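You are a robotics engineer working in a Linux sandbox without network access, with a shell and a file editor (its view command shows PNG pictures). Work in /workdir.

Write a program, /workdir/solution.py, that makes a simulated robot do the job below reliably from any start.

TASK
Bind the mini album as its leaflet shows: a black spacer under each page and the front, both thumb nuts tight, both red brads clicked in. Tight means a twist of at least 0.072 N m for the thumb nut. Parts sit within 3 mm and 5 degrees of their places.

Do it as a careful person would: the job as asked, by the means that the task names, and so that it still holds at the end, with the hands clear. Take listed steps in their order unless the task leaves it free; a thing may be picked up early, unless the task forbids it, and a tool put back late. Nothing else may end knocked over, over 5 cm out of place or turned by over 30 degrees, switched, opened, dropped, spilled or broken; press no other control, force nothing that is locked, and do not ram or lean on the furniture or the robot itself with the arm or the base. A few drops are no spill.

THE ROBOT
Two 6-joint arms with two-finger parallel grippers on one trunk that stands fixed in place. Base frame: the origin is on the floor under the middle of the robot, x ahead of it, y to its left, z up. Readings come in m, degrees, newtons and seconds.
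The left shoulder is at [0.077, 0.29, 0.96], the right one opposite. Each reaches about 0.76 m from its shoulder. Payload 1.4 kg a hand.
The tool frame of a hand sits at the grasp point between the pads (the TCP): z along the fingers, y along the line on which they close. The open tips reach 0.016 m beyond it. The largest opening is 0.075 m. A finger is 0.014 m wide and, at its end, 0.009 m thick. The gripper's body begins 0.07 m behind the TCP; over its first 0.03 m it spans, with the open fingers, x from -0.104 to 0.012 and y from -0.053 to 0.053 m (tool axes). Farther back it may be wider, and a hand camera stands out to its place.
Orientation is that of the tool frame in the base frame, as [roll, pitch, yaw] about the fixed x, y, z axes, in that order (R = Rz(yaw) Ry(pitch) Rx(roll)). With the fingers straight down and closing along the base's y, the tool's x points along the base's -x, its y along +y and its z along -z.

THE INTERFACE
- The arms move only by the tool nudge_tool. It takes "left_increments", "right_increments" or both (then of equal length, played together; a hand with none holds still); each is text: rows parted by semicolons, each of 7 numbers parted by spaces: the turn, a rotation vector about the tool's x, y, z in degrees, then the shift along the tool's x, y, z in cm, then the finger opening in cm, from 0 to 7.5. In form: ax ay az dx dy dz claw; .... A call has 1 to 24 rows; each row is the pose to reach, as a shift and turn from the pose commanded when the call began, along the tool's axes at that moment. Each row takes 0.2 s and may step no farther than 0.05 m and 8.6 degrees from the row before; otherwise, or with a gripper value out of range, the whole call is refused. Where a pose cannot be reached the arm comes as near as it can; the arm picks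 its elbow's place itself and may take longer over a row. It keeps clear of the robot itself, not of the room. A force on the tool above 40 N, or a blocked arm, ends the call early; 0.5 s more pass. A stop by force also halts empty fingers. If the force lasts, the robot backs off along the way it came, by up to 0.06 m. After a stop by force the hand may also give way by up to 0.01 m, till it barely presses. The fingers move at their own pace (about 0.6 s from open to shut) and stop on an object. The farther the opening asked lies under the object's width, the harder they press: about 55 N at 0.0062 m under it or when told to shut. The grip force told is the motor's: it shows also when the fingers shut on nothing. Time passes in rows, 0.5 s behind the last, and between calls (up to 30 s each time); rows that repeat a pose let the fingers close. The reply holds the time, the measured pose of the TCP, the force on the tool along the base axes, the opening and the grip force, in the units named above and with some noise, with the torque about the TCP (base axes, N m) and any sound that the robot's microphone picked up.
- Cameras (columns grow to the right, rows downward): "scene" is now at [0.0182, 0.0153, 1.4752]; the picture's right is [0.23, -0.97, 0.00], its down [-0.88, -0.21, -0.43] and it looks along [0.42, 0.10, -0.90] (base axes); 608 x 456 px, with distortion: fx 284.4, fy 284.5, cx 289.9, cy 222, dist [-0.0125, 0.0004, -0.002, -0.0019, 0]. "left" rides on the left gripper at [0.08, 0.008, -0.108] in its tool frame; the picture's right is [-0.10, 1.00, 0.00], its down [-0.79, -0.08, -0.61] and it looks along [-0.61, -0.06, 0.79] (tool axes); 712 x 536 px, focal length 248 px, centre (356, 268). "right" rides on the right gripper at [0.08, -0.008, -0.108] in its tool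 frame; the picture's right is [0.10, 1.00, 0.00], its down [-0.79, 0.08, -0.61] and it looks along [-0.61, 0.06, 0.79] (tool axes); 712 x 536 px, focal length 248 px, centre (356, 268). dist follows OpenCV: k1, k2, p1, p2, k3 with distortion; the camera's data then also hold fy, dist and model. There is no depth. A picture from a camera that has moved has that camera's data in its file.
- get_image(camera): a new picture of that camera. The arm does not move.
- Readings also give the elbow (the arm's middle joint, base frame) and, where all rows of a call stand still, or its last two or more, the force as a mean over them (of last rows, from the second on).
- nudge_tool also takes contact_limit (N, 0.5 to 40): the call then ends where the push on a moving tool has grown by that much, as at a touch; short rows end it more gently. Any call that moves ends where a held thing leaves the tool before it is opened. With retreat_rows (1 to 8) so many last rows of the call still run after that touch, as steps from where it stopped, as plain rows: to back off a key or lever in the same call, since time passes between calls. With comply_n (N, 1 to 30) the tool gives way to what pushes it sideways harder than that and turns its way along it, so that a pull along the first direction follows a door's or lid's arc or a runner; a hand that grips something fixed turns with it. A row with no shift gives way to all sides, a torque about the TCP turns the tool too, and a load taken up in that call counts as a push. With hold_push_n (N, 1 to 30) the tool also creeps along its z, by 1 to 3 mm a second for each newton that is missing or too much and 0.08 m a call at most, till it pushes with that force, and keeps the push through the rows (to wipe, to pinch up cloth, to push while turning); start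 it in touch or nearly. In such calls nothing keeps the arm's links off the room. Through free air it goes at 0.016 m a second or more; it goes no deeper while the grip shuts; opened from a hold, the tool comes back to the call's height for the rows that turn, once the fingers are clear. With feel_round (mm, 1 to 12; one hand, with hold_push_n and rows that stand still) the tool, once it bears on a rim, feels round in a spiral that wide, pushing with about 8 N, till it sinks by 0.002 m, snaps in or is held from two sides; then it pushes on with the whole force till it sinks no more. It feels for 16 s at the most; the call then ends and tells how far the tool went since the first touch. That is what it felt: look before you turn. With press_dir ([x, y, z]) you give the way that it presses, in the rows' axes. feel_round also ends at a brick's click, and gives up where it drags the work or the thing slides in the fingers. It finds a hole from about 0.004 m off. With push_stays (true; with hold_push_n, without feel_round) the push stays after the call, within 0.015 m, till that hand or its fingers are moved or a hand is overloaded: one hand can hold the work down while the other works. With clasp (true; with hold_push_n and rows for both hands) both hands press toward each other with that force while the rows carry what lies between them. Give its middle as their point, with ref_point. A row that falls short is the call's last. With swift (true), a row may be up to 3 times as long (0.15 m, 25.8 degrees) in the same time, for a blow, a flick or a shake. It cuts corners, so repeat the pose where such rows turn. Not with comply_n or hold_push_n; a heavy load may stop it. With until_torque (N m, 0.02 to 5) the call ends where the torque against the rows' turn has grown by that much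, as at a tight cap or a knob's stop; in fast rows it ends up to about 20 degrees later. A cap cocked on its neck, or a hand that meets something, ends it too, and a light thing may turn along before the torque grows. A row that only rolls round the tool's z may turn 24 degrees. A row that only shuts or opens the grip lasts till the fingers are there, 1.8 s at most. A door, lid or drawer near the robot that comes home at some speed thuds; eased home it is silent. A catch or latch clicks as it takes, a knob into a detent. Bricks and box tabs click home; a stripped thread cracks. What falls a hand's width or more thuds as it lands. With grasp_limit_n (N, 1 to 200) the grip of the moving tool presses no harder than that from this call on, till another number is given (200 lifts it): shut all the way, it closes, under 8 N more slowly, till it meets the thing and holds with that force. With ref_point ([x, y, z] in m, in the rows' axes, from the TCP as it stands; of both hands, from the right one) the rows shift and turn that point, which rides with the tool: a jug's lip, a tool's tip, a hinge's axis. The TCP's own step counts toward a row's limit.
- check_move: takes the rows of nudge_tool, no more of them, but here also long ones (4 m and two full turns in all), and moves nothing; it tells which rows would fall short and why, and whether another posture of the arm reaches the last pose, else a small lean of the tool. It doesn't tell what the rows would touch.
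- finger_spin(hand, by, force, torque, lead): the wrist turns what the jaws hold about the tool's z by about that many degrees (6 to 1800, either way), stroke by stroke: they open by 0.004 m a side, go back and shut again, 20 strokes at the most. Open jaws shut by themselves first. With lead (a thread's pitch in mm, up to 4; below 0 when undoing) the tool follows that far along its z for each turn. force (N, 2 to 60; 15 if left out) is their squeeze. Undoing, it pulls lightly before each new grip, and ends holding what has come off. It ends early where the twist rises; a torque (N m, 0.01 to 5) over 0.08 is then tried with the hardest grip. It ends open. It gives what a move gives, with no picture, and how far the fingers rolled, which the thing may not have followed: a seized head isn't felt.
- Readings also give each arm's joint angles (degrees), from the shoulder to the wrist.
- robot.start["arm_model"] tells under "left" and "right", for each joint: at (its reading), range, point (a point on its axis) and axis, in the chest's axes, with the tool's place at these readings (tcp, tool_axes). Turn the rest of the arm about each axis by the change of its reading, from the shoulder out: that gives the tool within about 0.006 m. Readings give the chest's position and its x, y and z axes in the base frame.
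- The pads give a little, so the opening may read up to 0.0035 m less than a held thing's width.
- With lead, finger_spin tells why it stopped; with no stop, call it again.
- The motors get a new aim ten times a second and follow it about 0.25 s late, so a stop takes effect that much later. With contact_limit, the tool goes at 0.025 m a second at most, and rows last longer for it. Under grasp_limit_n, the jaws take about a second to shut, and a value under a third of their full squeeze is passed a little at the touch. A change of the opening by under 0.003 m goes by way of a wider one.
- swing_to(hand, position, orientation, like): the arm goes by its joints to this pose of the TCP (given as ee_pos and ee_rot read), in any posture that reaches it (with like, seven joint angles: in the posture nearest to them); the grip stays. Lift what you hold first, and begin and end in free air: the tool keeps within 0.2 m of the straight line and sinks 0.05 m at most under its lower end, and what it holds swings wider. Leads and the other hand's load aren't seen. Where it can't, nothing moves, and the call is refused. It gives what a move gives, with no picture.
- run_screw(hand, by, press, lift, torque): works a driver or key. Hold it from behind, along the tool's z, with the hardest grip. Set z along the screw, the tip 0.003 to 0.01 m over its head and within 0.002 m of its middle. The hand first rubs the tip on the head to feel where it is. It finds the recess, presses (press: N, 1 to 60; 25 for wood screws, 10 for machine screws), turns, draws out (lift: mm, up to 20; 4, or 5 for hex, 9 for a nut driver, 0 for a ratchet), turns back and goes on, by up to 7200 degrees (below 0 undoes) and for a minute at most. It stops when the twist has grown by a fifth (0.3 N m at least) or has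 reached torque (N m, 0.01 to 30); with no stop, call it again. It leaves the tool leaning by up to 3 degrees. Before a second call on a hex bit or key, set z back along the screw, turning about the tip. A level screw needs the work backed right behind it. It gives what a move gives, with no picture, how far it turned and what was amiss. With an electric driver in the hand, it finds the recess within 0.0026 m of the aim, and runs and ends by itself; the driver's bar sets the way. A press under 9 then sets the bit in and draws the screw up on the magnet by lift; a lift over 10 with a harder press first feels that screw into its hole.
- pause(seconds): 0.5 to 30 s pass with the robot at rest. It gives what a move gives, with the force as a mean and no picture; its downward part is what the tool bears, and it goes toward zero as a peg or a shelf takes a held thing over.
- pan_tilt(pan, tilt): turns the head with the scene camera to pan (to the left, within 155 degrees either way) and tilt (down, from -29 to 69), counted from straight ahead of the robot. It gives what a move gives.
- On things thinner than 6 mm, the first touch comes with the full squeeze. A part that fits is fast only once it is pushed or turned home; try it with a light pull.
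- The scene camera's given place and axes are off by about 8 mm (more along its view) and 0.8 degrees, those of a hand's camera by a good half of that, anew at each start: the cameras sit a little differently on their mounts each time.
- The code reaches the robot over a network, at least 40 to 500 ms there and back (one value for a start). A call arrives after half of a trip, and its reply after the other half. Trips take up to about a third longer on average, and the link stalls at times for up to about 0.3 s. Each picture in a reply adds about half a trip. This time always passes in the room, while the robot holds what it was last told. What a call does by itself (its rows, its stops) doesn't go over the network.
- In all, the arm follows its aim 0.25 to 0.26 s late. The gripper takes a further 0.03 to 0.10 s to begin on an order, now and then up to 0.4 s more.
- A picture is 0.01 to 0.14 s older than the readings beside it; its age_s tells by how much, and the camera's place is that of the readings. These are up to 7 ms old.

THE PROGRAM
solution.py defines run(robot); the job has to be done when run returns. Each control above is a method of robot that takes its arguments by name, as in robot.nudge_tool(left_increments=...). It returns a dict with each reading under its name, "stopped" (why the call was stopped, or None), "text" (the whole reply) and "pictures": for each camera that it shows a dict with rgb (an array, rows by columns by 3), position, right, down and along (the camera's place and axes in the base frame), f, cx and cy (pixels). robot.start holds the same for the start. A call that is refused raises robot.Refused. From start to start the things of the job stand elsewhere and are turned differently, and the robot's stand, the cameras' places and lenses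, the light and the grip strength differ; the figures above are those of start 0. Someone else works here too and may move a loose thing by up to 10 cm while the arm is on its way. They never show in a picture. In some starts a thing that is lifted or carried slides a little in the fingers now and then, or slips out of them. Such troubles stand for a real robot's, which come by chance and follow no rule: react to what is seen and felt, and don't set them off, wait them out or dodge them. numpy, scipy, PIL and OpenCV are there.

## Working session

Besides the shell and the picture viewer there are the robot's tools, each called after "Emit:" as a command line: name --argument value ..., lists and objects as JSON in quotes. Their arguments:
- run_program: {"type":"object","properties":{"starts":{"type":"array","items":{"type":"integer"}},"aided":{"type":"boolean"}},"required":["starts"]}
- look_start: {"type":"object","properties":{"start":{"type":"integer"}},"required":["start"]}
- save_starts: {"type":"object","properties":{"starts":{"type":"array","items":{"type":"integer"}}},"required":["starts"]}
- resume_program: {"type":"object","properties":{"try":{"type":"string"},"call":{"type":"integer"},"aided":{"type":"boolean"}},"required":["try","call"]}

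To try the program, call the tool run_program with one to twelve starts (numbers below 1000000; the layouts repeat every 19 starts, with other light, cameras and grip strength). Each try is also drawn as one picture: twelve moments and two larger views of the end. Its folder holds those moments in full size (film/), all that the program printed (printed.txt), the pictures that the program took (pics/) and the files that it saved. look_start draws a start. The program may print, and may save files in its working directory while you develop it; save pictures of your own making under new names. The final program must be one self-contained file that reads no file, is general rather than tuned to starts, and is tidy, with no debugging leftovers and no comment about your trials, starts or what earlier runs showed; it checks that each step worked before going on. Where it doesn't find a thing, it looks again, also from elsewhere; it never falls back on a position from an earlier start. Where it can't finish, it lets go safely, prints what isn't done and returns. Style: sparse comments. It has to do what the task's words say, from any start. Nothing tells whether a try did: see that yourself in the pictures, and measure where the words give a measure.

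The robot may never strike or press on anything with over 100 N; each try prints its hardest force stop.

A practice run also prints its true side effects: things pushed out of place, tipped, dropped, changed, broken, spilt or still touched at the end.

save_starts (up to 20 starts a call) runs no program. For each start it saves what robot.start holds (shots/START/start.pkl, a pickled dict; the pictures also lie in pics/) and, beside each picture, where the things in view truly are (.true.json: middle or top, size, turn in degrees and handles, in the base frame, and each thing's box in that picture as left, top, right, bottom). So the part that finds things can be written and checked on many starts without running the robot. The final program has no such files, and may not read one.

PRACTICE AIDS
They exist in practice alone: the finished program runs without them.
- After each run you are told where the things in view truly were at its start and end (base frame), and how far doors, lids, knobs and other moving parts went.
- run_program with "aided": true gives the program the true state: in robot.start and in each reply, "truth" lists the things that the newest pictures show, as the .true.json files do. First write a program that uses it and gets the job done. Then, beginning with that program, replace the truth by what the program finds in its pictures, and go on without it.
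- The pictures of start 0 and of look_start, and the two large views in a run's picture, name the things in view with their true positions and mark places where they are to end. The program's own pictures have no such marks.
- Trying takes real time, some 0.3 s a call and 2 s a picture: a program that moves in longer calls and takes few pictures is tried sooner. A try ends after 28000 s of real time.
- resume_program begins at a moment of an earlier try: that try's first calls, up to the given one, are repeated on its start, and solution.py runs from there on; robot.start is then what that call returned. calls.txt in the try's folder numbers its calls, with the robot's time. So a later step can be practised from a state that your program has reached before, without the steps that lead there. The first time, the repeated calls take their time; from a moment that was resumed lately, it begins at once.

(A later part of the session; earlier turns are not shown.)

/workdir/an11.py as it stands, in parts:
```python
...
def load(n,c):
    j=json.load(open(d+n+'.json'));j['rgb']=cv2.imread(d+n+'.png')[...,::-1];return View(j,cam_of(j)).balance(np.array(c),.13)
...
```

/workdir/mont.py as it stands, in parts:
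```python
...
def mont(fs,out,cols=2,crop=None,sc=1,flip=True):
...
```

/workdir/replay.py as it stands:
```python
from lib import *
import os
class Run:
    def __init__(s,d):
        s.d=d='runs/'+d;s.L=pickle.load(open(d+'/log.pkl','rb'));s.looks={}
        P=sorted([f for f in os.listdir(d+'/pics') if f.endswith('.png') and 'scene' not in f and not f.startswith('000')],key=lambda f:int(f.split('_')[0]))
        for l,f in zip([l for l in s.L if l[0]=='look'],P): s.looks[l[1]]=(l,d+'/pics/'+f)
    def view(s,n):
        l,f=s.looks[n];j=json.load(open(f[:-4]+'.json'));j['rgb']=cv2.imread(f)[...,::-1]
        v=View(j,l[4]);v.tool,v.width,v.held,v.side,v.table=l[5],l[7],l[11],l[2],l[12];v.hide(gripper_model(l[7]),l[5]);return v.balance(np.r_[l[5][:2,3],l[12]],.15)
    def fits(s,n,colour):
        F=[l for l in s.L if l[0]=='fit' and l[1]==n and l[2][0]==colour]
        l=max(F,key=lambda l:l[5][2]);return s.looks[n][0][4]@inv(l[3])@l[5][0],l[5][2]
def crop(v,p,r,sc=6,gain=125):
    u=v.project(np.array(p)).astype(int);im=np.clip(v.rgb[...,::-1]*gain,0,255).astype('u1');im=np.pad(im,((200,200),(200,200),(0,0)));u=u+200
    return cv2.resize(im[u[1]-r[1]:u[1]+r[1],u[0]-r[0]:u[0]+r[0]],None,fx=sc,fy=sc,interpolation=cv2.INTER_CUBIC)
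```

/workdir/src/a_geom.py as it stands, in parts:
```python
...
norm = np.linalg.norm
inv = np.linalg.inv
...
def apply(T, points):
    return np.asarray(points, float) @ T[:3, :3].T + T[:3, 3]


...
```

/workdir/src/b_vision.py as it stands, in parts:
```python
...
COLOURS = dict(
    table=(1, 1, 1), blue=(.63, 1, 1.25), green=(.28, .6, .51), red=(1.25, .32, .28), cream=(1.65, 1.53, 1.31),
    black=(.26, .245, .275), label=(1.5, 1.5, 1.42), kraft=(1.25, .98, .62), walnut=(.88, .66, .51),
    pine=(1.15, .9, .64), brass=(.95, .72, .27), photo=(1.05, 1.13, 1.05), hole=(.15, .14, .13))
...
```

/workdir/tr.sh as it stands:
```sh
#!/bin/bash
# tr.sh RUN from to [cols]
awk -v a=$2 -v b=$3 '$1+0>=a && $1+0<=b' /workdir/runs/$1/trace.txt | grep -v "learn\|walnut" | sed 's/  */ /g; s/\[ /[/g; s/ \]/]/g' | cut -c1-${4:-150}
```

View /workdir/v/a.png

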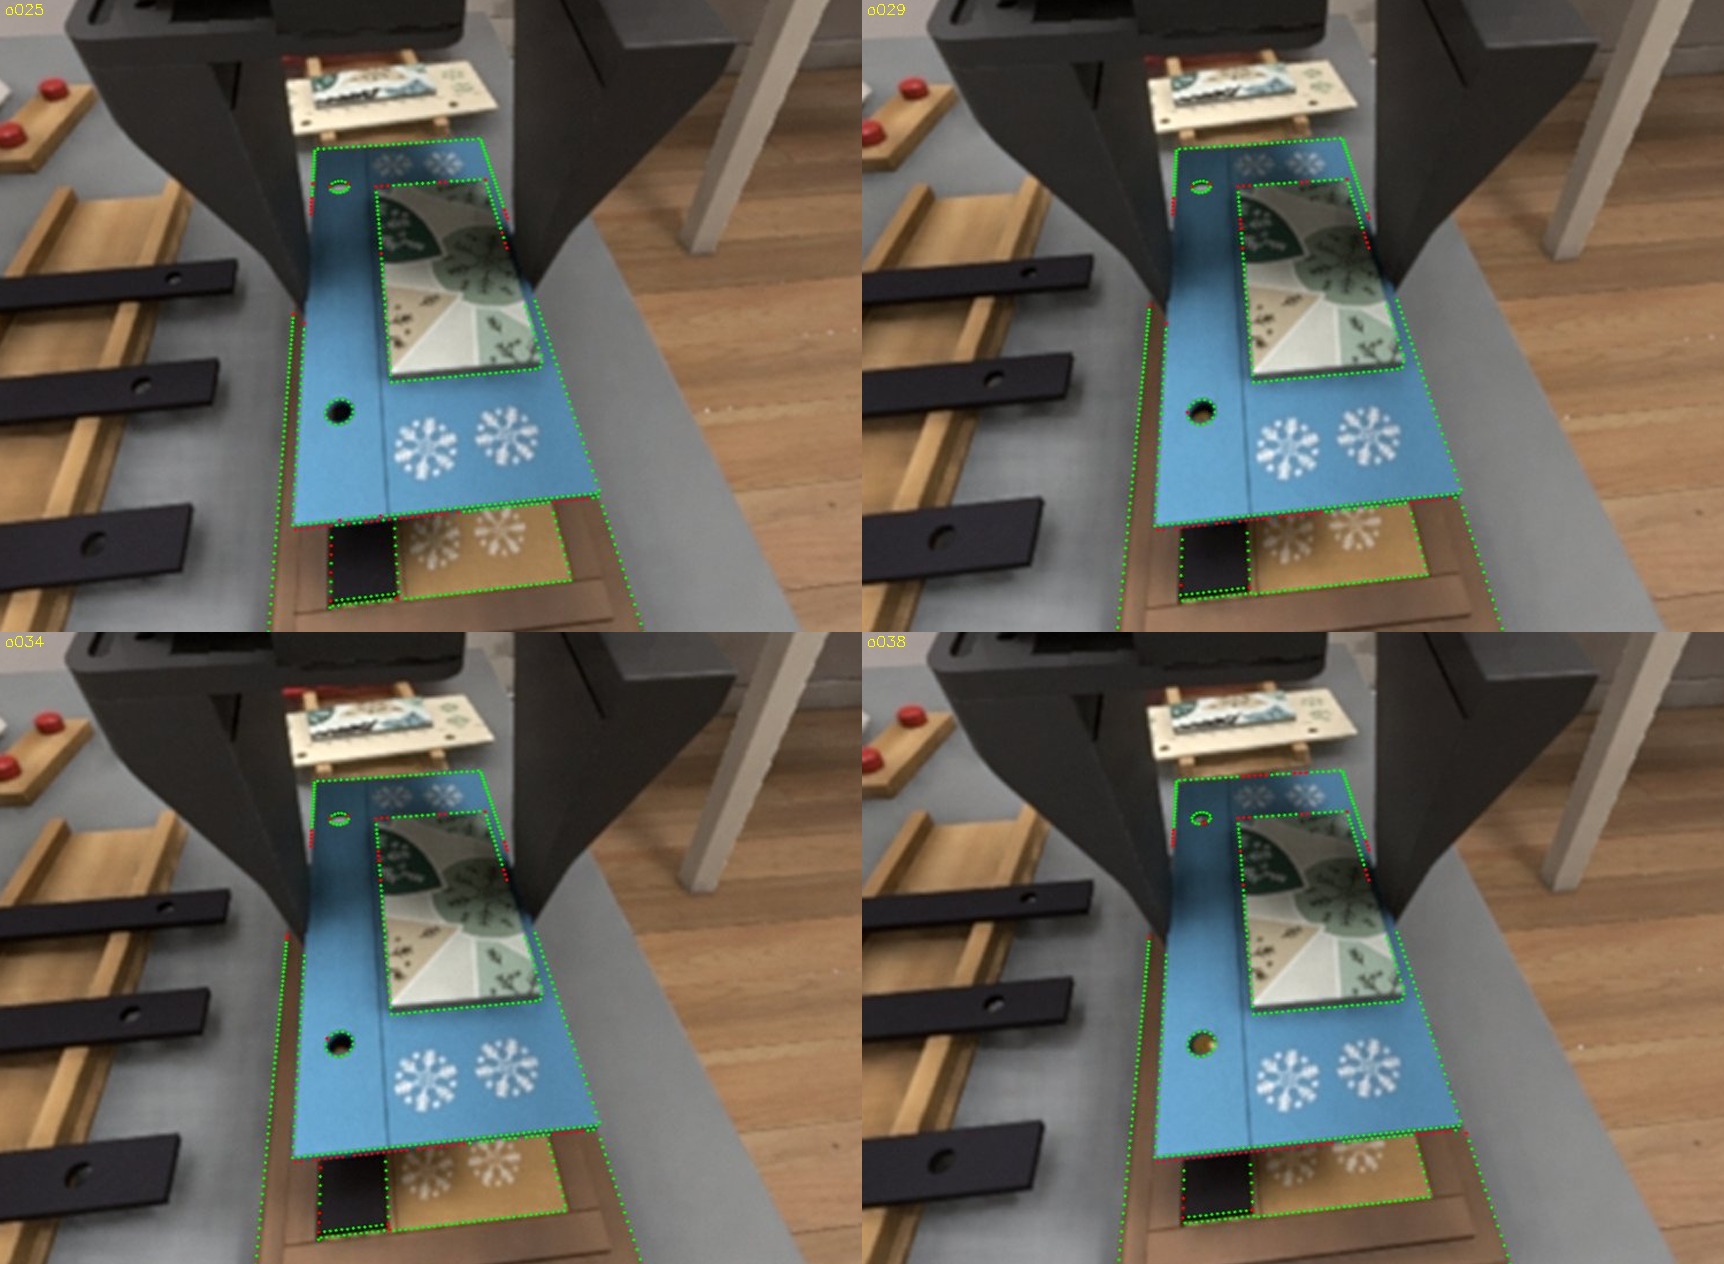

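```bash
cd /workdir && cat > st.sh <<'EOF'
#!/bin/bash
# st.sh RUN from to : compact threading trace
./tr.sh $1 $2 $3 200 | grep -v " go " | awk '/ o[0-9]+ /{o=$2; f=$4} /feel/{s=$4 $5} /play ->/{sub(/.*off /,""); sub(/ M .*/,""); p=$0} /check ->/{t=$1; sub(/.*-> /,""); print t, o, f, s, $0, "|", p; p="";s=""} /====|plan|seated|TROUBLE/{print}'
EOF
chmod +x st.sh; ./st.sh 013_start18 65 226; ./st.sh 013_start13 385 540 | tail -24;
```

```text
 65 bind ==== spacer call 27
 65 plan -> spacer cost 13 left grip [-4. 0. 12.] tilt 15
91 o016 0.95  [-0.03 -11.71 12.71 -0.03 -11.9 12.73] | 
93 o017 0.93  [-1.07 0.05 3.02 -1.07 0.38 3.13] | 
99 o018 0.95 [2.50.] [2.78 0.12 -0.49 2.77 -0.25 0.43] | [2.66 -0.23 5.29] [-0.41 -0.75 -0.19] F [1.9, -1.0, 2.2]
105 o019 0.95 [2.50.] [2.25 -0.53 -0.38 2.25 -0.81 0.09] | [2.19 -0.36 5.1] [-0.08 -0.37 -0.1] F [0.7, 0.0, 1.1]
111 o020 0.95 [2.50.] [1.96 -0.61 -0.25 1.95 -0.8 0.64] | [1.93 -0.65 5.65] [-0.05 -0.64 -0.12] F [-0.9, 1.9, -0.3]
118 o021 0.95 [2.50.] [3.19 -0.32 -0.37 3.18 -0.17 0.98] | [2.98 -0.83 6.05] [-0.07 -0.93 0.04] F [6.5, -6.4, 0.7]
124 o022 0.95 [1.21.] [2.29 -1.1 -0.57 2.29 -1.05 0.23] | [2.04 -1.14 5.01] [-0.11 -0.56 0.03] F [0.5, 0.6, 1.2]
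130 o023 0.94 [2.50.] [0.88 -0.86 -2.6 0.87 -1.01 -2.43] | [1.12 -0.87 3.67] [-0.25 -0.27 -0.08] F [5.7, -5.6, -0.6]
136 o024 0.91 [0.2.5] [0.98 0.07 -7.98 0.98 0.26 -7.76] | [0.73 0.08 6.22] [0.04 -0.13 0.18] F [0.4, -0.5, 4.2]
142 o025 0.92 [2.51.5] [0.55 0.25 -7.27 0.55 0.49 -7.29] | [0.87 0.09 7.22] [0.12 -0.17 0.29] F [1.5, -0.4, 3.1]
149 o026 0.91 [2.51.5] [1.12 -0.9 -8.11 1.12 -0.7 -7.4] | [0.55 -0.63 7.45] [-0.13 -0.27 0.09] F [-2.2, 2.4, 1.9]
155 o027 0.91 [0.2.5] [1.23 -0.37 -8.37 1.23 -0.37 -7.97] | [0.85 -0.35 6.37] [0.05 -0.12 -0.02] F [-6.4, 6.6, 2.4]
161 o028 0.88 [0.2.5] [1.38 -0.47 -8.37 1.38 -0.33 -7.88] | [1.32 -1.02 6.61] [0.04 -0.28 0.04] F [-2.5, 1.6, 4.2]
167 o029 0.91 [0.2.5] [1.39 -0.84 -8.38 1.39 -0.88 -7.82] | [1.36 -1.01 6.65] [-0.09 -0.34 0.01] F [-0.4, 0.9, 3.4]
174 o030 0.9 [1.52.5] [1.35 0.08 -8.12 1.35 0.35 -7.48] | [1.24 0.74 6.96] [0.14 -0.32 0.18] F [0.0, 1.1, 2.3]
180 o031 0.89 [2.50.] [1.11 -0.21 -8.28 1.11 -0.12 -7.89] | [1.15 0.26 6.56] [0.13 -0.36 0.12] F [-2.0, 1.6, 0.8]
186 o032 0.9 [1.52.5] [1.42 -0.68 -8.04 1.42 -0.58 -7.53] | [1.41 -1.1 7.] [-0.13 -0.37 0.02] F [0.8, -0.1, 1.5]
192 o033 0.91 [0.2.5] [1.13 -0.67 -8.34 1.13 -0.59 -7.81] | [0.8 -0.59 6.49] [0.01 -0.37 0.06] F [1.3, -0.3, 4.5]
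198 o034 0.89 [1.21.] [1.19 -1.1 -8.18 1.19 -1.11 -7.54] | [1.05 -1.55 6.91] [-0.18 -0.47 -0.01] F [1.1, -0.4, 2.1]
205 o035 0.87 [1.52.5] [1.25 -0.62 -8.48 1.25 -0.53 -7.82] | [0.9 -0.48 6.51] [-0.04 -0.46 0.1] F [0.8, -0.4, 3.4]
211 o036 0.9 [2.50.] [1.29 -0.35 -8.2 1.29 -0.15 -7.56] | [1.39 0.34 6.81] [0.06 -0.48 0.16] F [-2.0, 1.1, 0.8]
218 o037 0.78 [1.52.5] [1.12 -0.62 -13.53 1.1 -0.34 -11.68] | [0.78 -0.94 1.19] [0.16 -0.25 -0.] F [-5.7, 6.4, 0.2]
221 o038 0.82  [0.88 -0.4 -31.6 0.87 -0.69 -32.78] | [0.83 -0.74 1.61] [0.27 -0.21 -0.01] F [-0.6, 1.2, 0.8]
 226 seated -> True [0.72 -0.65 -0.74 -0.06 -0.67 -0.23]
 226 bind ==== front call 88
 226 plan -> front cost 6 left grip [-3. 0. 11.] tilt 10
414 o073 0.92 [0.2.5] [0.06 -0.19 -5.21 0.06 -0.31 -5.12] | [0.34 -0.15 8.45] [-0.13 -0.1 -0.05] F [-0.2, 2.0, 4.3]
421 o074 0.92 [0.2.5] [0.13 -0.34 -5.24 0.13 -0.37 -4.88] | [0.11 -0.21 9.52] [-0.04 -0.06 -0.04] F [-0.4, 0.4, 5.2]
427 o075 0.92 [0.2.5] [-0.01 -0.43 -5.14 -0.01 -0.42 -4.89] | [0. -0.39 9.23] [-0.02 -0.05 0.01] F [-6.9, 6.3, 4.8]
433 o076 0.89 [1.52.5] [-0.04 -0.36 -4.83 -0.04 -0.22 -4.26] | [0.02 -0.46 10.21] [-0. -0.36 0.13] F [-0.9, 2.2, 2.6]
439 o077 0.87 [0.2.5] [0.17 -0.24 -5.44 0.17 -0.29 -4.83] | [-0.23 -0.57 9.52] [-0.1 -0.11 -0.1] F [-5.2, 5.1, 5.7]
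446 o078 0.89 [1.52.5] [0.18 -0.32 -4.98 0.17 -0.34 -4.57] | [0.3 -0.59 9.81] [-0.12 -0.23 -0.06] F [-2.0, 3.7, 3.3]
452 o079 0.89 [0.2.5] [0.07 -0.19 -4.73 0.07 -0.12 -4.52] | [0.18 -0.06 9.91] [0.05 -0.09 0.06] F [0.9, 0.9, 6.0]
458 o080 0.88 [0.2.5] [0.08 -0.34 -4.76 0.08 -0.23 -4.4] | [0.1 -0.24 10.15] [0.24 -0.14 0.12] F [1.6, -2.3, 4.9]
464 o081 0.87 [2.51.5] [0.05 -0.38 -4.52 0.05 -0.55 -4.1] | [0.2 -0.66 10.49] [0.05 -0.17 -0.16] F [3.8, -2.2, 3.9]
470 o082 0.87 [2.51.5] [-0.02 -0.22 -4.83 -0.03 -0.16 -4.22] | [0.06 -0.2 10.08] [0.06 0.01 0.04] F [2.3, -1.0, 5.1]
477 o083 0.83 [2.50.] [-0.43 -0.38 -4.99 -0.43 -0.34 -4.74] | [-0.81 -0.6 9.87] [0.09 -0.24 -0.11] F [2.0, -0.5, 3.1]
483 o084 0.86 [2.51.5] [-0.24 -0.47 -5.03 -0.24 -0.48 -5.] | [-0.26 -0.7 9.7] [0.06 -0.18 -0.02] F [2.7, -2.0, 4.6]
489 o085 0.84 [1.21.] [-0.3 -0.33 -5.37 -0.3 -0.34 -5.37] | [-0.4 -0.22 9.16] [0.21 -0.11 0.] F [-2.3, 3.0, 5.0]
495 o086 0.85 [0.2.5] [-0.2 0. -5.12 -0.2 0.02 -5.12] | [-0.22 0.57 9.75] [0.12 -0.07 0.07] F [1.9, -2.3, 4.8]
501 o087 0.84 [0.2.5] [-0.1 -0.65 -5.32 -0.1 -0.64 -5.78] | [-0.03 -1.5 9.17] [-0.26 0.08 -0.] F [4.9, -3.1, 4.6]
507 o088 0.8 [1.21.] [-0.23 -0.44 -12.97 -0.23 -0.66 -12.54] | [-0.71 -1. 1.74] [-0.23 0.05 -0.33] F [-4.7, 5.7, 0.8]
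 512 seated -> True [-0.5 -0.24 2.56 0.5 -0.64 -0.33]
 512 bind ==== green call 251
 512 plan -> None
 512 plan -> green cost 7 left grip [-3. 0. 11.] tilt 10
 512 plan -> green cost 6 left grip [-3. 0. 11.] tilt 10
 512 plan -> green cost 19 left grip [-15. 0. 11.] tilt -10
 539 bind ==== green call 267
 539 plan -> green cost 7 left grip [-3. 0. 11.] tilt 10
```

```bash
cd /workdir && for s in 0 3; do t=$(grep "screw_on ====" runs/012_start$s/trace.txt | head -1 | awk '{print $1}'); echo start $s $t; ./tr.sh 012_start$s $t $((t+330)) 210 | grep "check\|TEXT\|play\|grip ->\|====" | head -32; done
```

```text
start 0 1066
 1066 screw_on ==== nut call 627
 1077 screw_on ==== nut call 632
 1096 grip -> w 16.5 f 54.5
 1104 check -> [41.61 -28.22 9.96 -0.88 0.7 45.51]
 1108 check -> [39.36 -28.07 3.51 0.2 0.03 45.55]
 1113 grip -> w 26.3 f 0.1
 1114 screw_on ==== nut call 662
 1129 grip -> w 16.1 f 55.4
 1135 check -> [-0.81 0.35 18. -0.48 0.55 75.98]
 1140 check -> [0.53 0.61 9.18 -0.52 0.72 75.34]
 1145 check -> [0.53 0.69 5.53 -0.06 0.26 75.27]
 1217 TEXT fingers rolled: 132.0
 1217 TEXT strokes: 4
 1232 TEXT fingers rolled: 0.0
 1232 TEXT strokes: 0
 1232 TEXT stopped: the jaws are shut, and hold nothing
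 1301 TEXT fingers rolled: 130.0
 1301 TEXT strokes: 2
 1301 TEXT stopped: the grip shut on nothing
 1316 TEXT fingers rolled: 0.0
 1316 TEXT strokes: 0
 1316 TEXT stopped: the jaws are shut, and hold nothing
 1384 TEXT fingers rolled: 120.0
 1384 TEXT strokes: 2
 1384 TEXT stopped: the grip shut on nothing
start 3 920
 920 screw_on ==== nut call 471
 932 screw_on ==== nut call 477
 954 grip -> w 16.6 f 41.3
 961 check -> [40.47 -30.8 11.31 -0.05 -0.13 45.42]
 963 check -> [39.18 -29.24 2.44 -0.27 0.31 45.65]
 969 grip -> w 25.5 f 0.0
 971 screw_on ==== nut call 504
 986 grip -> w 16.7 f 48.8
 992 check -> [-0.26 -0.24 20.05 -0.46 0.41 75.27]
 995 check -> [0.08 0.05 11.85 -0.01 -0.05 75.18]
 1000 check -> [1.52 1.54 8.61 -0.04 -0.25 75.32]
 1063 TEXT fingers rolled: 88.0
 1063 TEXT strokes: 5
 1063 TEXT stopped: the arm has no room for the strokes
 1108 TEXT fingers rolled: 130.0
 1108 TEXT strokes: 2
 1108 TEXT stopped: the grip shut on nothing
 1131 TEXT fingers rolled: 0.0
 1131 TEXT strokes: 0
 1131 TEXT stopped: the jaws are shut, and hold nothing
 1225 TEXT fingers rolled: 92.0
 1225 TEXT strokes: 3
 1225 TEXT stopped: the grip shut on nothing
 1248 TEXT fingers rolled: 0.0
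 1248 TEXT strokes: 0
 1248 TEXT stopped: the jaws are shut, and hold nothing
```

```bash
cd /workdir && ./tr.sh 013_start3 515 700 170 | grep "check\|TEXT\|play\|grip ->\|====\|sight_knob\|nut_h" | sed 's/ F \[.*//' | head -50; ./tr.sh 013_start15 60 125 170 | grep "check\|TEXT\|play\|grip ->\|====\|sight_knob\|nut_h\| o0" | sed 's/ F \[.*//' | head -30
```

```text
 521 grip -> w 3.6 f 18.0
 528 play -> False off [-2.59 1.94 3.91] [0.12 0.41 0.44]
 529 grip -> w 35.9 f 0.0
 529 nut_height -> None hand [1.42 0.7 7.79] head -103
 534 play -> False off [1.27 1.08 -4.58] [-0.92 0.29 0.73]
 534 nut_height -> None hand [0.73 -0.1 -1.16] head 104
 542 grip -> w 4.1 f 18.7
 547 play -> False off [-2.66 1.1 2.29] [0.02 0.62 0.27]
 548 grip -> w 36.1 f 0.0
 548 nut_height -> None hand [-3.41 -0.03 5.83] head -103
 553 play -> False off [0.53 1.01 0.62] [0.29 0.34 -0.03]
 553 nut_height -> None hand [0.78 0.96 3.39] head 103
 556 grip -> w 3.5 f 17.8
 563 play -> False off [-1.67 0.09 -0.37] [-0.13 0.4 -0.31]
 564 grip -> w 35.4 f 0.1
 564 nut_height -> None hand [-2.35 0.33 6.71] head -103
 569 play -> False off [0.09 2.3 -5.27] [-0.44 0.31 -0.2]
 569 nut_height -> None hand [-0.12 1.41 -2.51] head 103
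 575 grip -> w 28.0 f 0.2
 577 screw_on ==== nut call 269
 584 sight_knob -> True [594.8 -90.4 752.3] yaw 0.0 lean 0.0 sd [2.04 1.05 2.01]
 586 sight_knob -> True [594.9 -90.3 751.7] yaw 0.0 lean 0.0 sd [1.57 0.83 1.32]
 588 sight_knob -> True [594.5 -89.9 751.6] yaw 0.0 lean 0.0 sd [1.35 0.74 0.99]
 595 sight_knob -> True [594.5 -90.5 751.4] yaw 0.0 lean 0.0 sd [1.25 0.67 0.82]
 597 grip -> w 16.5 f 40.1
 605 check -> [-37.65 -29.48 -15.77 -0.24 -0.63 45.12]
 612 check -> [-39.15 -29.42 -25.58 -0.14 0.29 45.18]
 615 play -> False off [1.42 -0.7 0.96] [-0.21 0.01 -0.13]
 618 grip -> w 26.4 f 0.1
 620 screw_on ==== nut call 298
 624 sight_knob -> True [379. -22.3 771.] yaw 0.0 lean 0.0 sd [0.34 0.36 0.49]
 626 sight_knob -> True [380.7 -19.6 772.7] yaw 0.0 lean 0.0 sd [0.33 0.36 0.59]
 629 sight_knob -> True [381.2 -18.9 773.2] yaw 0.0 lean 0.0 sd [0.35 0.39 0.67]
 634 sight_knob -> False [381.2 -18.9 773.2] yaw 0.0 lean 0.0 sd [0.35 0.39 0.67]
 637 grip -> w 16.2 f 40.5
 644 check -> [-3.3 1.24 21.05 0.61 -0.19 143.94]
 647 check -> [1.46 -1.17 10.24 -0.13 0.41 143.59]
 653 play -> False off [2.36 0.28 6.23] [0.55 -0.47 -0.29]
 653 check -> [1.73 0.14 10.09 -0.31 -0.83 143.37]
 660 play -> False off [1.17 -0.58 5.03] [0.31 -0.35 -0.27]
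 660 check -> [1.76 -0.56 9.28 -0.41 -0.61 143.37]
 666 play -> False off [1.55 0.16 5.29] [0.54 -0.41 -0.27]
 666 check -> [1.53 0.1 9.59 -0.27 -0.86 143.37]
 672 play -> False off [0.55 -0.67 5.58] [0.12 -0.16 -0.35]
 672 check -> [0.86 -0.83 9.79 -0.16 -0.34 143.28]
 678 play -> False off [0.15 0.02 4.83] [0.58 -0.03 -0.47]
 678 check -> [0.22 -0.04 9.3 0.17 -0.78 143.18]
 685 play -> False off [1.12 0.78 5.42] [0.59 -0.17 -0.19]
 685 check -> [0.86 0.93 9.77 0.11 -0.9 143.44]
 691 play -> False off [0.77 -0.38 5.64] [0.31 -0.38 -0.38]
 66 o014 brass 0.88 42 [-2.55 -0.55 -1.67 0. -0.01 -0.] 
 66 sight_knob -> True [631.9 -75.5 735.] yaw 0.0 lean 0.0 sd [2.21 1.07 1.89]
 68 o015 brass 0.98 41 [3.46 2.47 2.09 -0. 0.01 0.] 
 68 sight_knob -> True [627.7 -76.8 740.7] yaw 0.0 lean 0.0 sd [1.53 0.75 0.99]
 70 o016 brass 0.98 41 [3.32 1.35 -4.89 -0. 0.01 0.] 
 70 sight_knob -> True [629.3 -76.2 737.6] yaw 0.0 lean 0.0 sd [1.39 0.69 0.81]
 73 o017 brass 1.0 42 [2.11 1.29 -2.8 -0.03 0.01 0.] 
 73 sight_knob -> True [630. -75.7 735.9] yaw 0.0 lean 0.0 sd [1.29 0.66 0.67]
 75 grip -> w 16.8 f 50.5
 83 o018 brass 0.87 23 [0.02 0.05 0.28 -0.05 0.11 -0.] 
 83 check -> [40.05 -28.66 -18.16 -0.65 -0.3 46.08]
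 84 o019 brass 0.87 23 [-0. 0.04 0.01 -0.04 0.05 -0.] 
 84 check -> [40.62 -28.56 -24.93 -0.18 0.41 45.96]
 87 play -> False off [-0.05 -0.16 -0.75] [0.01 -0.26 0.1]
 90 grip -> w 26.8 f 0.0
 92 screw_on ==== nut call 50
 96 o020 brass 0.83 35 [-0.12 0.21 -1.05 -0. -0. 0.] 
 96 sight_knob -> True [384.2 -35.7 754.] yaw 0.0 lean 0.0 sd [0.35 0.35 0.49]
 98 o021 brass 0.54 39 [3.33 3.71 1.88 -0. 0. 0.] 
 98 sight_knob -> False [384.2 -35.7 754.] yaw 0.0 lean 0.0 sd [0.35 0.35 0.49]
 104 o022 brass 1.0 14 [-0.01 0.52 0. -0. -0. -0.01] (5 fits)
 104 screw_on ==== nut call 58
 104 o023 brass 1.0 14 [-0. 0.53 0. -0. -0. -0.01] (5 fits)
 104 screw_on ==== nut call 59
 114 o024 brass 1.0 22 [-0.95 -0.76 -1.29 -0. 0.01 0.47] (5 fits)
 120 o025 brass 0.61 23 [1.78 1.82 0.45 -0. 0. -0.04] (5 fits)
 123 o026 brass 1.0 16 [3.72 2.98 0.83 -0.01 0.01 -0.31] (5 fits)
```

```bash
cd /workdir && cat > an51.py <<'EOF'
from replay import *
ims=[]
for d,ns in (('013_start15',(15,16,17,18,20,21)),('013_start3',(15,17,18,21,23,24))):
    R=Run(d)
    for n in ns:
        v=R.view(n);T,sc=R.fits(n,'brass')
        ims.append(crop(v,T[:3,3]+(0,0,.006),(30,30),5)[::-1,::-1])
R=Run('012_start0')
L=[n for n in R.looks if any(l[0]=='fit' and l[1]==n and l[2]==('brass',1) for l in R.L)]
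print(L)
for n in L[5:11]:
    v=R.view(n);T,sc=R.fits(n,'brass');ims.append(crop(v,T[:3,3]+(0,0,.006),(30,30),5)[::-1,::-1])
mont(ims,'v/a.png',6,flip=False)
EOF
python3 an51.py
```

```text
[206, 207, 208, 209, 210, 211, 212, 213, 214, 215, 216, 217, 218, 219, 220, 221, 222, 223, 224, 225, 226, 227, 228, 229, 230, 231, 232, 233, 234, 235]
```

View /workdir/v/a.png

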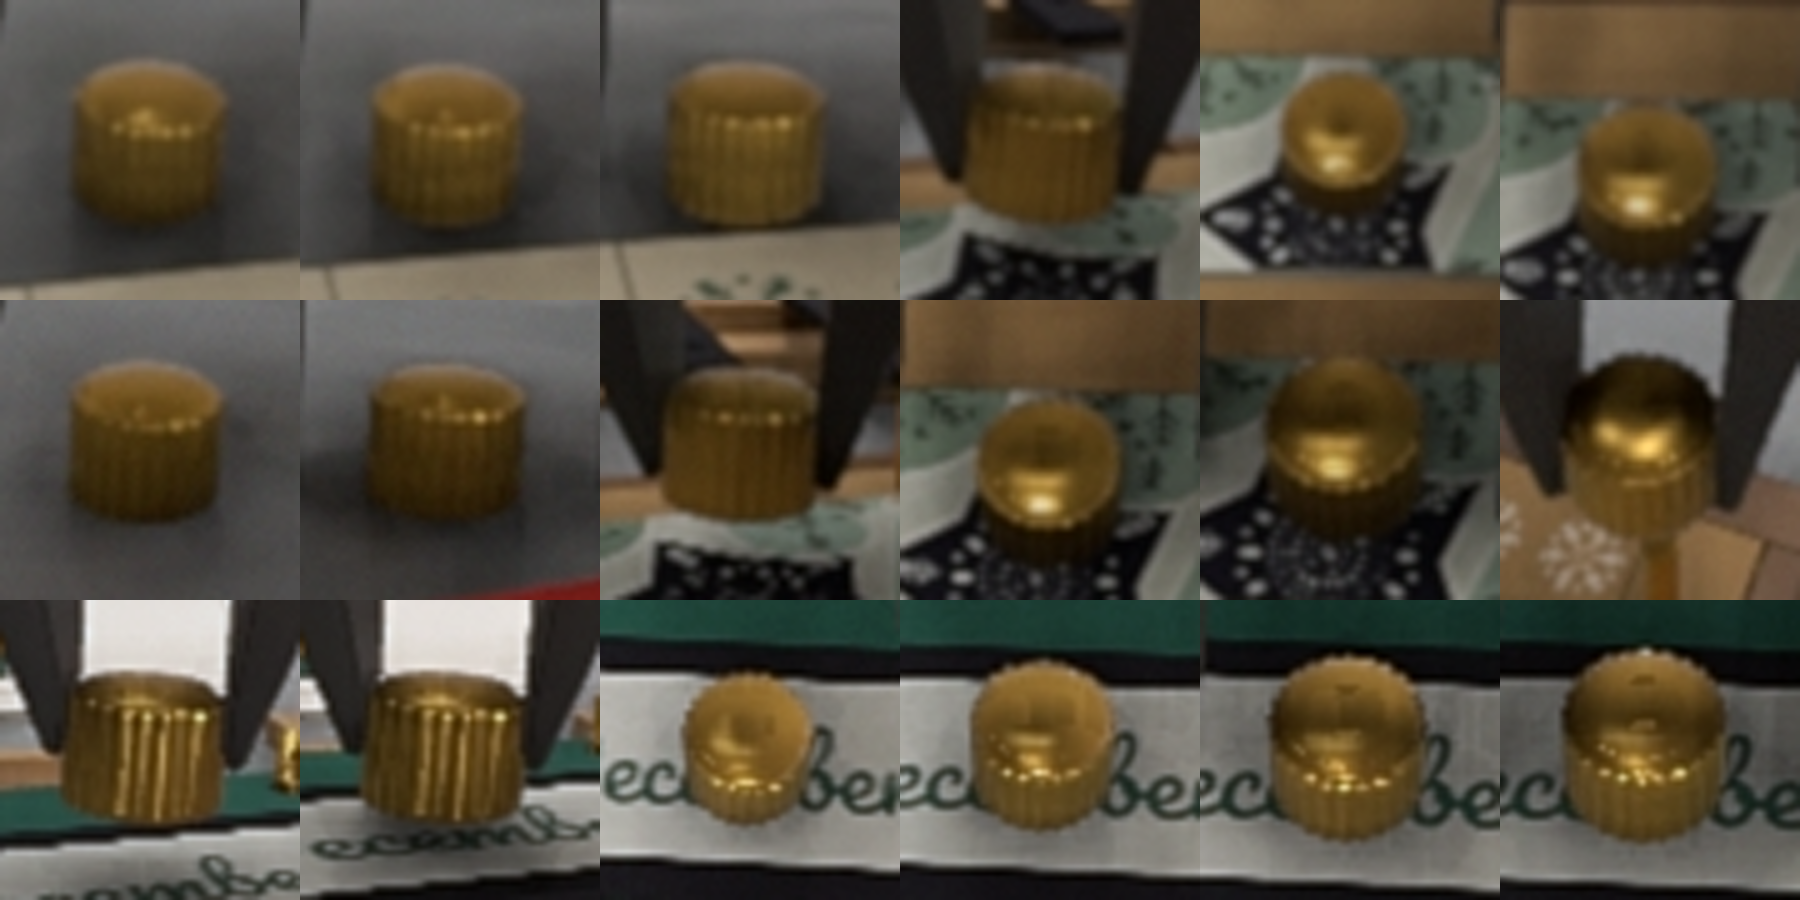

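```bash
cd /workdir && cat > an51.py <<'EOF'
from replay import *
ims=[]
R=Run('012_start0')
L=[n for n in R.looks if any(l[0]=='fit' and l[1]==n and l[2]==('brass',1) for l in R.L)]
for n in L[11:23]:
    v=R.view(n);T,sc=R.fits(n,'brass');ims.append(crop(v,T[:3,3]+(0,0,.006),(30,30),5)[::-1,::-1])
R=Run('012_start3')
L=[n for n in R.looks if any(l[0]=='fit' and l[1]==n and l[2]==('brass',1) for l in R.L)];print(L)
for n in L[11:23]:
    v=R.view(n);T,sc=R.fits(n,'brass');ims.append(crop(v,T[:3,3]+(0,0,.006),(30,30),5)[::-1,::-1])
mont(ims,'v/a.png',6,flip=False)
EOF
python3 an51.py
```

```text
[154, 155, 156, 157, 158, 159, 160, 161, 162, 163, 164, 165, 166, 167, 168, 169, 170, 171, 172, 173, 174, 175, 176, 177, 178, 179, 180, 181, 182, 183, 184, 185, 186, 187, 188, 189, 190, 191, 192, 193, 194, 198, 199, 200, 201, 202, 203, 204, 205, 206, 207, 208, 209, 210, 211, 212]
```

View /workdir/v/a.png

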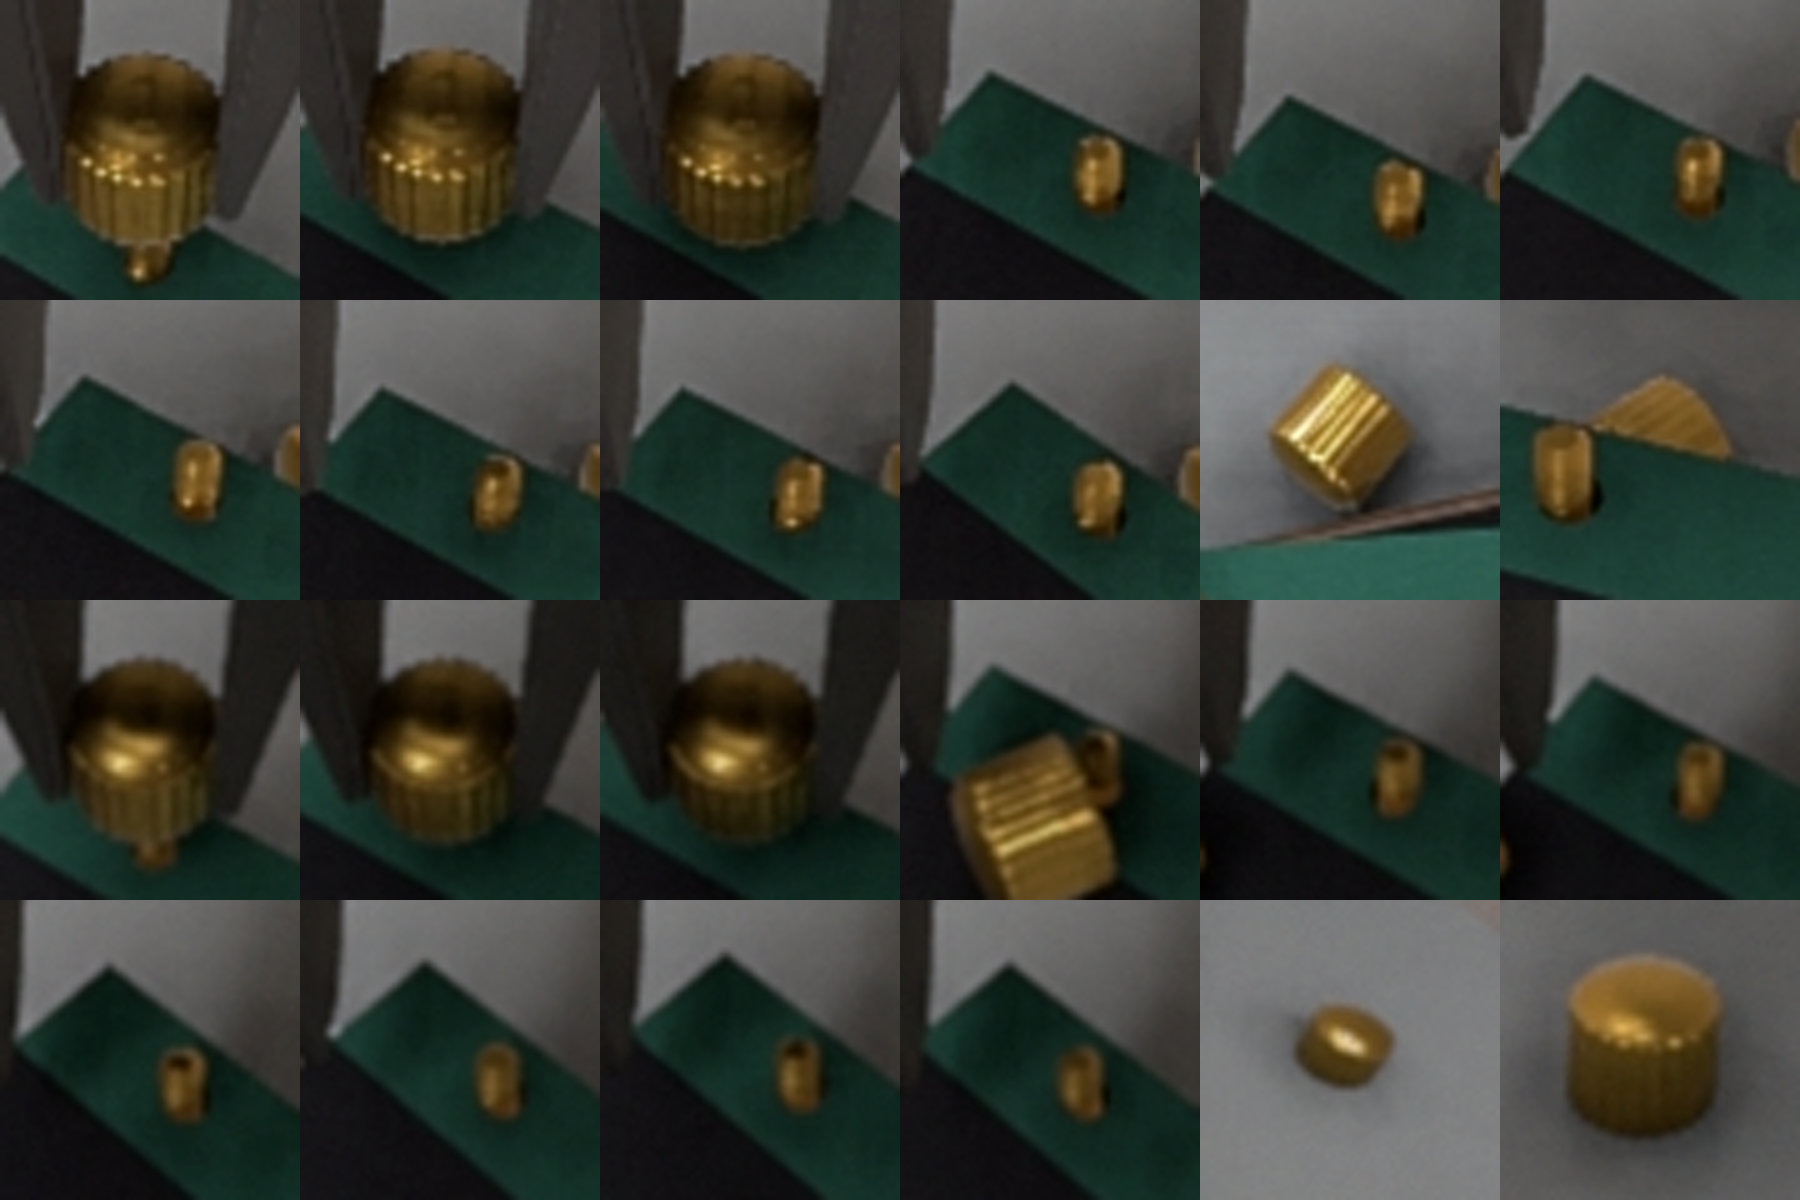

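```bash
cd /workdir && ls v | head -50; ls start0 start0/pics; python3 - <<'EOF'
import json
j=json.load(open('/workdir/shots/0/pics/000_scene.true.json'))
print(type(j), (j.keys() if isinstance(j,dict) else len(j)))
for t in (j if isinstance(j,list) else j.get('things',[])):
    if any(k in str(t.get('name','')) for k in ('nut','back','leaflet','place')): print(t)
EOF
```

```text
a.png
b.png
sc0.png
sc12.png
sc18.png
sc6.png
start0:
pics

start0/pics:
000_left.json
000_left.png
000_right.json
000_right.png
000_scene.json
000_scene.png
<class 'dict'> dict_keys(['time_s', 'things'])
{'name': 'thumb nut', 'centre': [0.578, -0.046, 0.752], 'size': [0.018, 0.018, 0.014], 'yaw': -148.0, 'tilt': 0, 'foot_top_z': [0.745, 0.758], 'box': [348, 166, 355, 173]}
{'name': 'thumb nut', 'centre': [0.683, -0.138, 0.752], 'size': [0.018, 0.018, 0.014], 'yaw': -134.0, 'tilt': 0, 'foot_top_z': [0.745, 0.758], 'box': [382, 146, 389, 152]}
{'name': 'album back', 'centre': [0.377, -0.026, 0.778], 'size': [0.125, 0.058, 0.042], 'yaw': -45.0, 'tilt': 0, 'foot_top_z': [0.757, 0.799], 'box': [310, 205, 359, 245]}
```

```bash
cd /workdir && python3 - <<'EOF'
from replay import *
# find close views of the leaflet
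R=Run('013_start0');best=[]
for n,(l,f) in R.looks.items():
    C=l[4];p=apply(inv(C),np.array([.62,.24,.89]))
    if p[2]>0: best.append((norm(p),n,f,p[:2]/p[2]))
for b in sorted(best,key=lambda b:b[0])[:6]: print(b)
EOF
ls -la runs/002_start0/pics | head -20
```

```text
(np.float64(0.3140568417442028), 33, 'runs/013_start0/pics/116_left.png', array([0.23, 0.14]))
(np.float64(0.36588321135688884), 4, 'runs/013_start0/pics/015_left.png', array([13.04, -1.86]))
(np.float64(0.38189556849289197), 6, 'runs/013_start0/pics/020_left.png', array([3.76, 0.05]))
(np.float64(0.38284379631392623), 2, 'runs/013_start0/pics/009_left.png', array([ 3.47, -0.47]))
(np.float64(0.4215732304443025), 9, 'runs/013_start0/pics/029_right.png', array([-2.26,  0.25]))
(np.float64(0.4216270469893608), 28, 'runs/013_start0/pics/100_right.png', array([0.36, 0.25]))
total 7540
drwxr-xr-x 2 agent agent   4096 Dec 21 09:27 .
drwxr-xr-x 4 agent agent   4096 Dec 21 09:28 ..
-rw-r--r-- 1 agent agent    198 Jan  1  1970 000_left.json
-rw-r--r-- 1 agent agent 520982 Jan  1  1970 000_left.png
-rw-r--r-- 1 agent agent    196 Jan  1  1970 000_right.json
-rw-r--r-- 1 agent agent 538565 Jan  1  1970 000_right.png
-rw-r--r-- 1 agent agent    276 Jan  1  1970 000_scene.json
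-rw-r--r-- 1 agent agent 375797 Jan  1  1970 000_scene.png
-rw-r--r-- 1 agent agent    196 Jan  1  1970 003_left.json
-rw-r--r-- 1 agent agent 468706 Jan  1  1970 003_left.png
-rw-r--r-- 1 agent agent    198 Jan  1  1970 006_left.json
-rw-r--r-- 1 agent agent 474200 Jan  1  1970 006_left.png
-rw-r--r-- 1 agent agent    197 Jan  1  1970 008_left.json
-rw-r--r-- 1 agent agent 501261 Jan  1  1970 008_left.png
-rw-r--r-- 1 agent agent    193 Jan  1  1970 010_left.json
-rw-r--r-- 1 agent agent 484259 Jan  1  1970 010_left.png
-rw-r--r-- 1 agent agent    196 Jan  1  1970 013_left.json
-rw-r--r-- 1 agent agent 458011 Jan  1  1970 013_left.png
-rw-r--r-- 1 agent agent    198 Jan  1  1970 015_left.json
```

```bash
cd /workdir && python3 - <<'EOF'
import cv2
a=cv2.imread('runs/013_start0/pics/116_left.png')[::-1,::-1]
cv2.imwrite('v/a.png',cv2.resize(a[60:400,120:500],None,fx=3.5,fy=3.5,interpolation=cv2.INTER_CUBIC))
EOF
```

```text
(no output)
```

View /workdir/v/a.png

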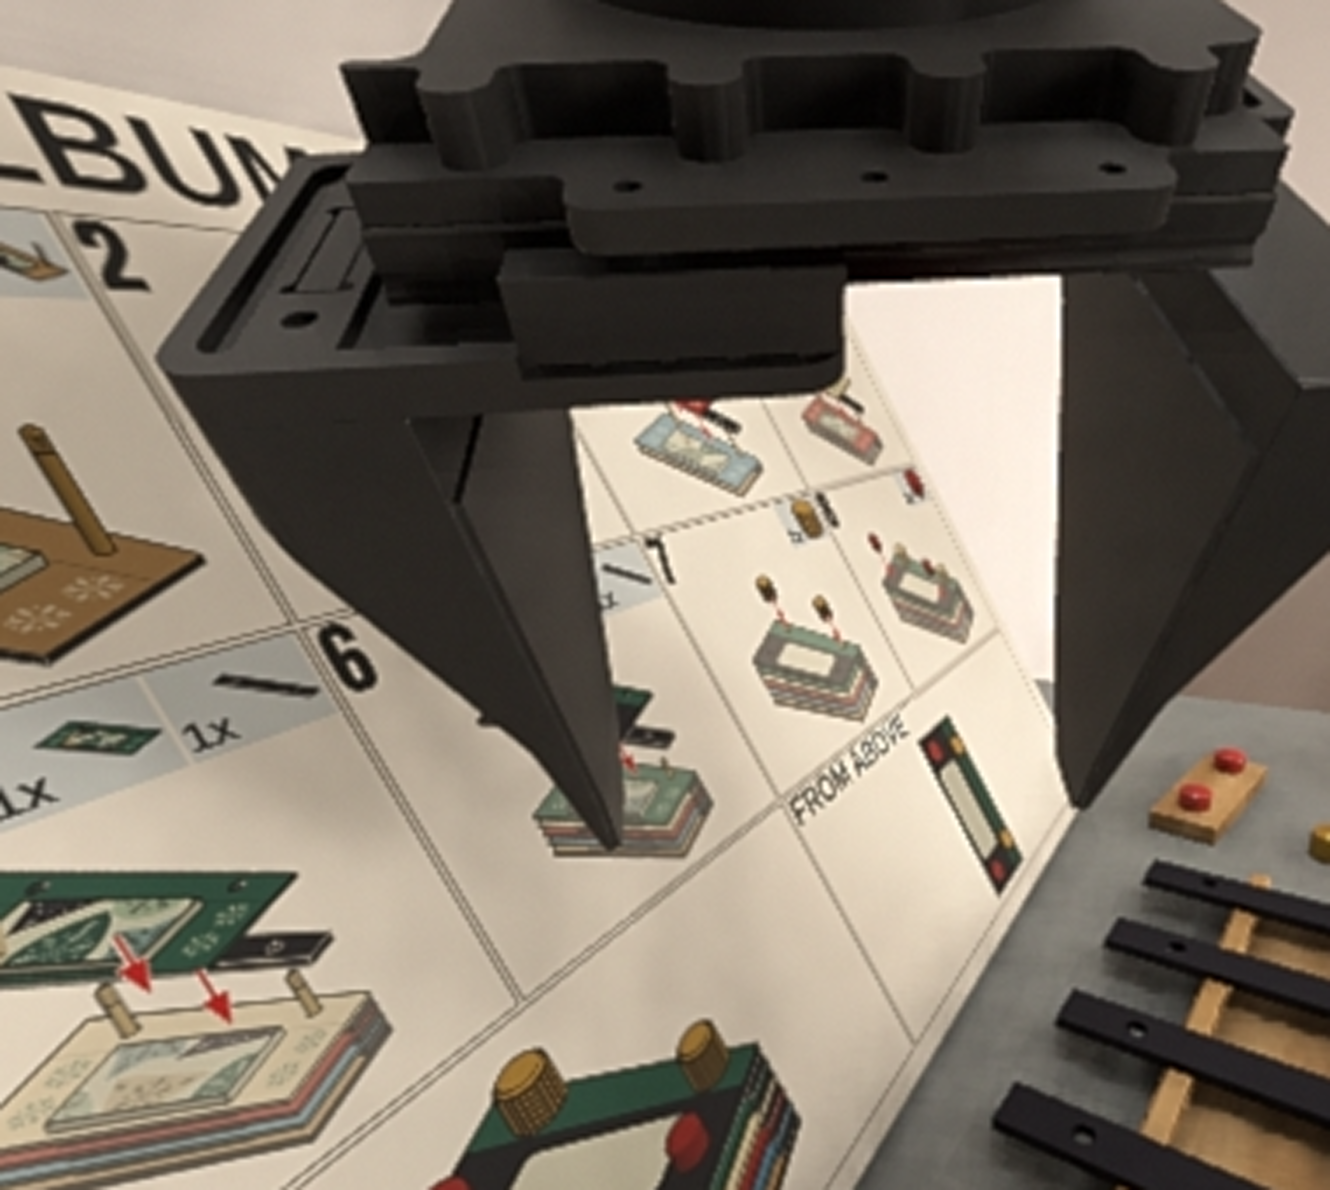

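```bash
cd /workdir && cat > an52.py <<'EOF'
from replay import *
import copy
def tinted(view):
    r,g,b=np.moveaxis(view.rgb+.04,-1,0)
    L=np.clip((.72-b/g)/.25,0,1)*np.clip((r/g-.85)/.2,0,1)*np.clip((2.4-r/g)/.4,0,1)
    v=copy.copy(view);v.rgb=(1+L[...,None]*(np.array(COLOURS['brass'])-1)).astype('f4');return v
if __name__=='__main__':
  ims=[]
  for d,ns in (('013_start15',(15,18,20,21)),('013_start3',(17,21,23,24)),('013_start0',(21,22)),('012_start0',(211,214,216,217,219)),('012_start3',(163,166,167))):
    R=Run(d)
    for n in ns:
        v=R.view(n);T,sc=R.fits(n,'brass')
        ims.append(np.vstack([crop(u,T[:3,3]+(0,0,.006),(30,30),3)[::-1,::-1] for u in (v,tinted(v))]))
  mont(ims,'v/a.png',9,flip=False)
EOF
python3 an52.py
```

```text
(no output)
```

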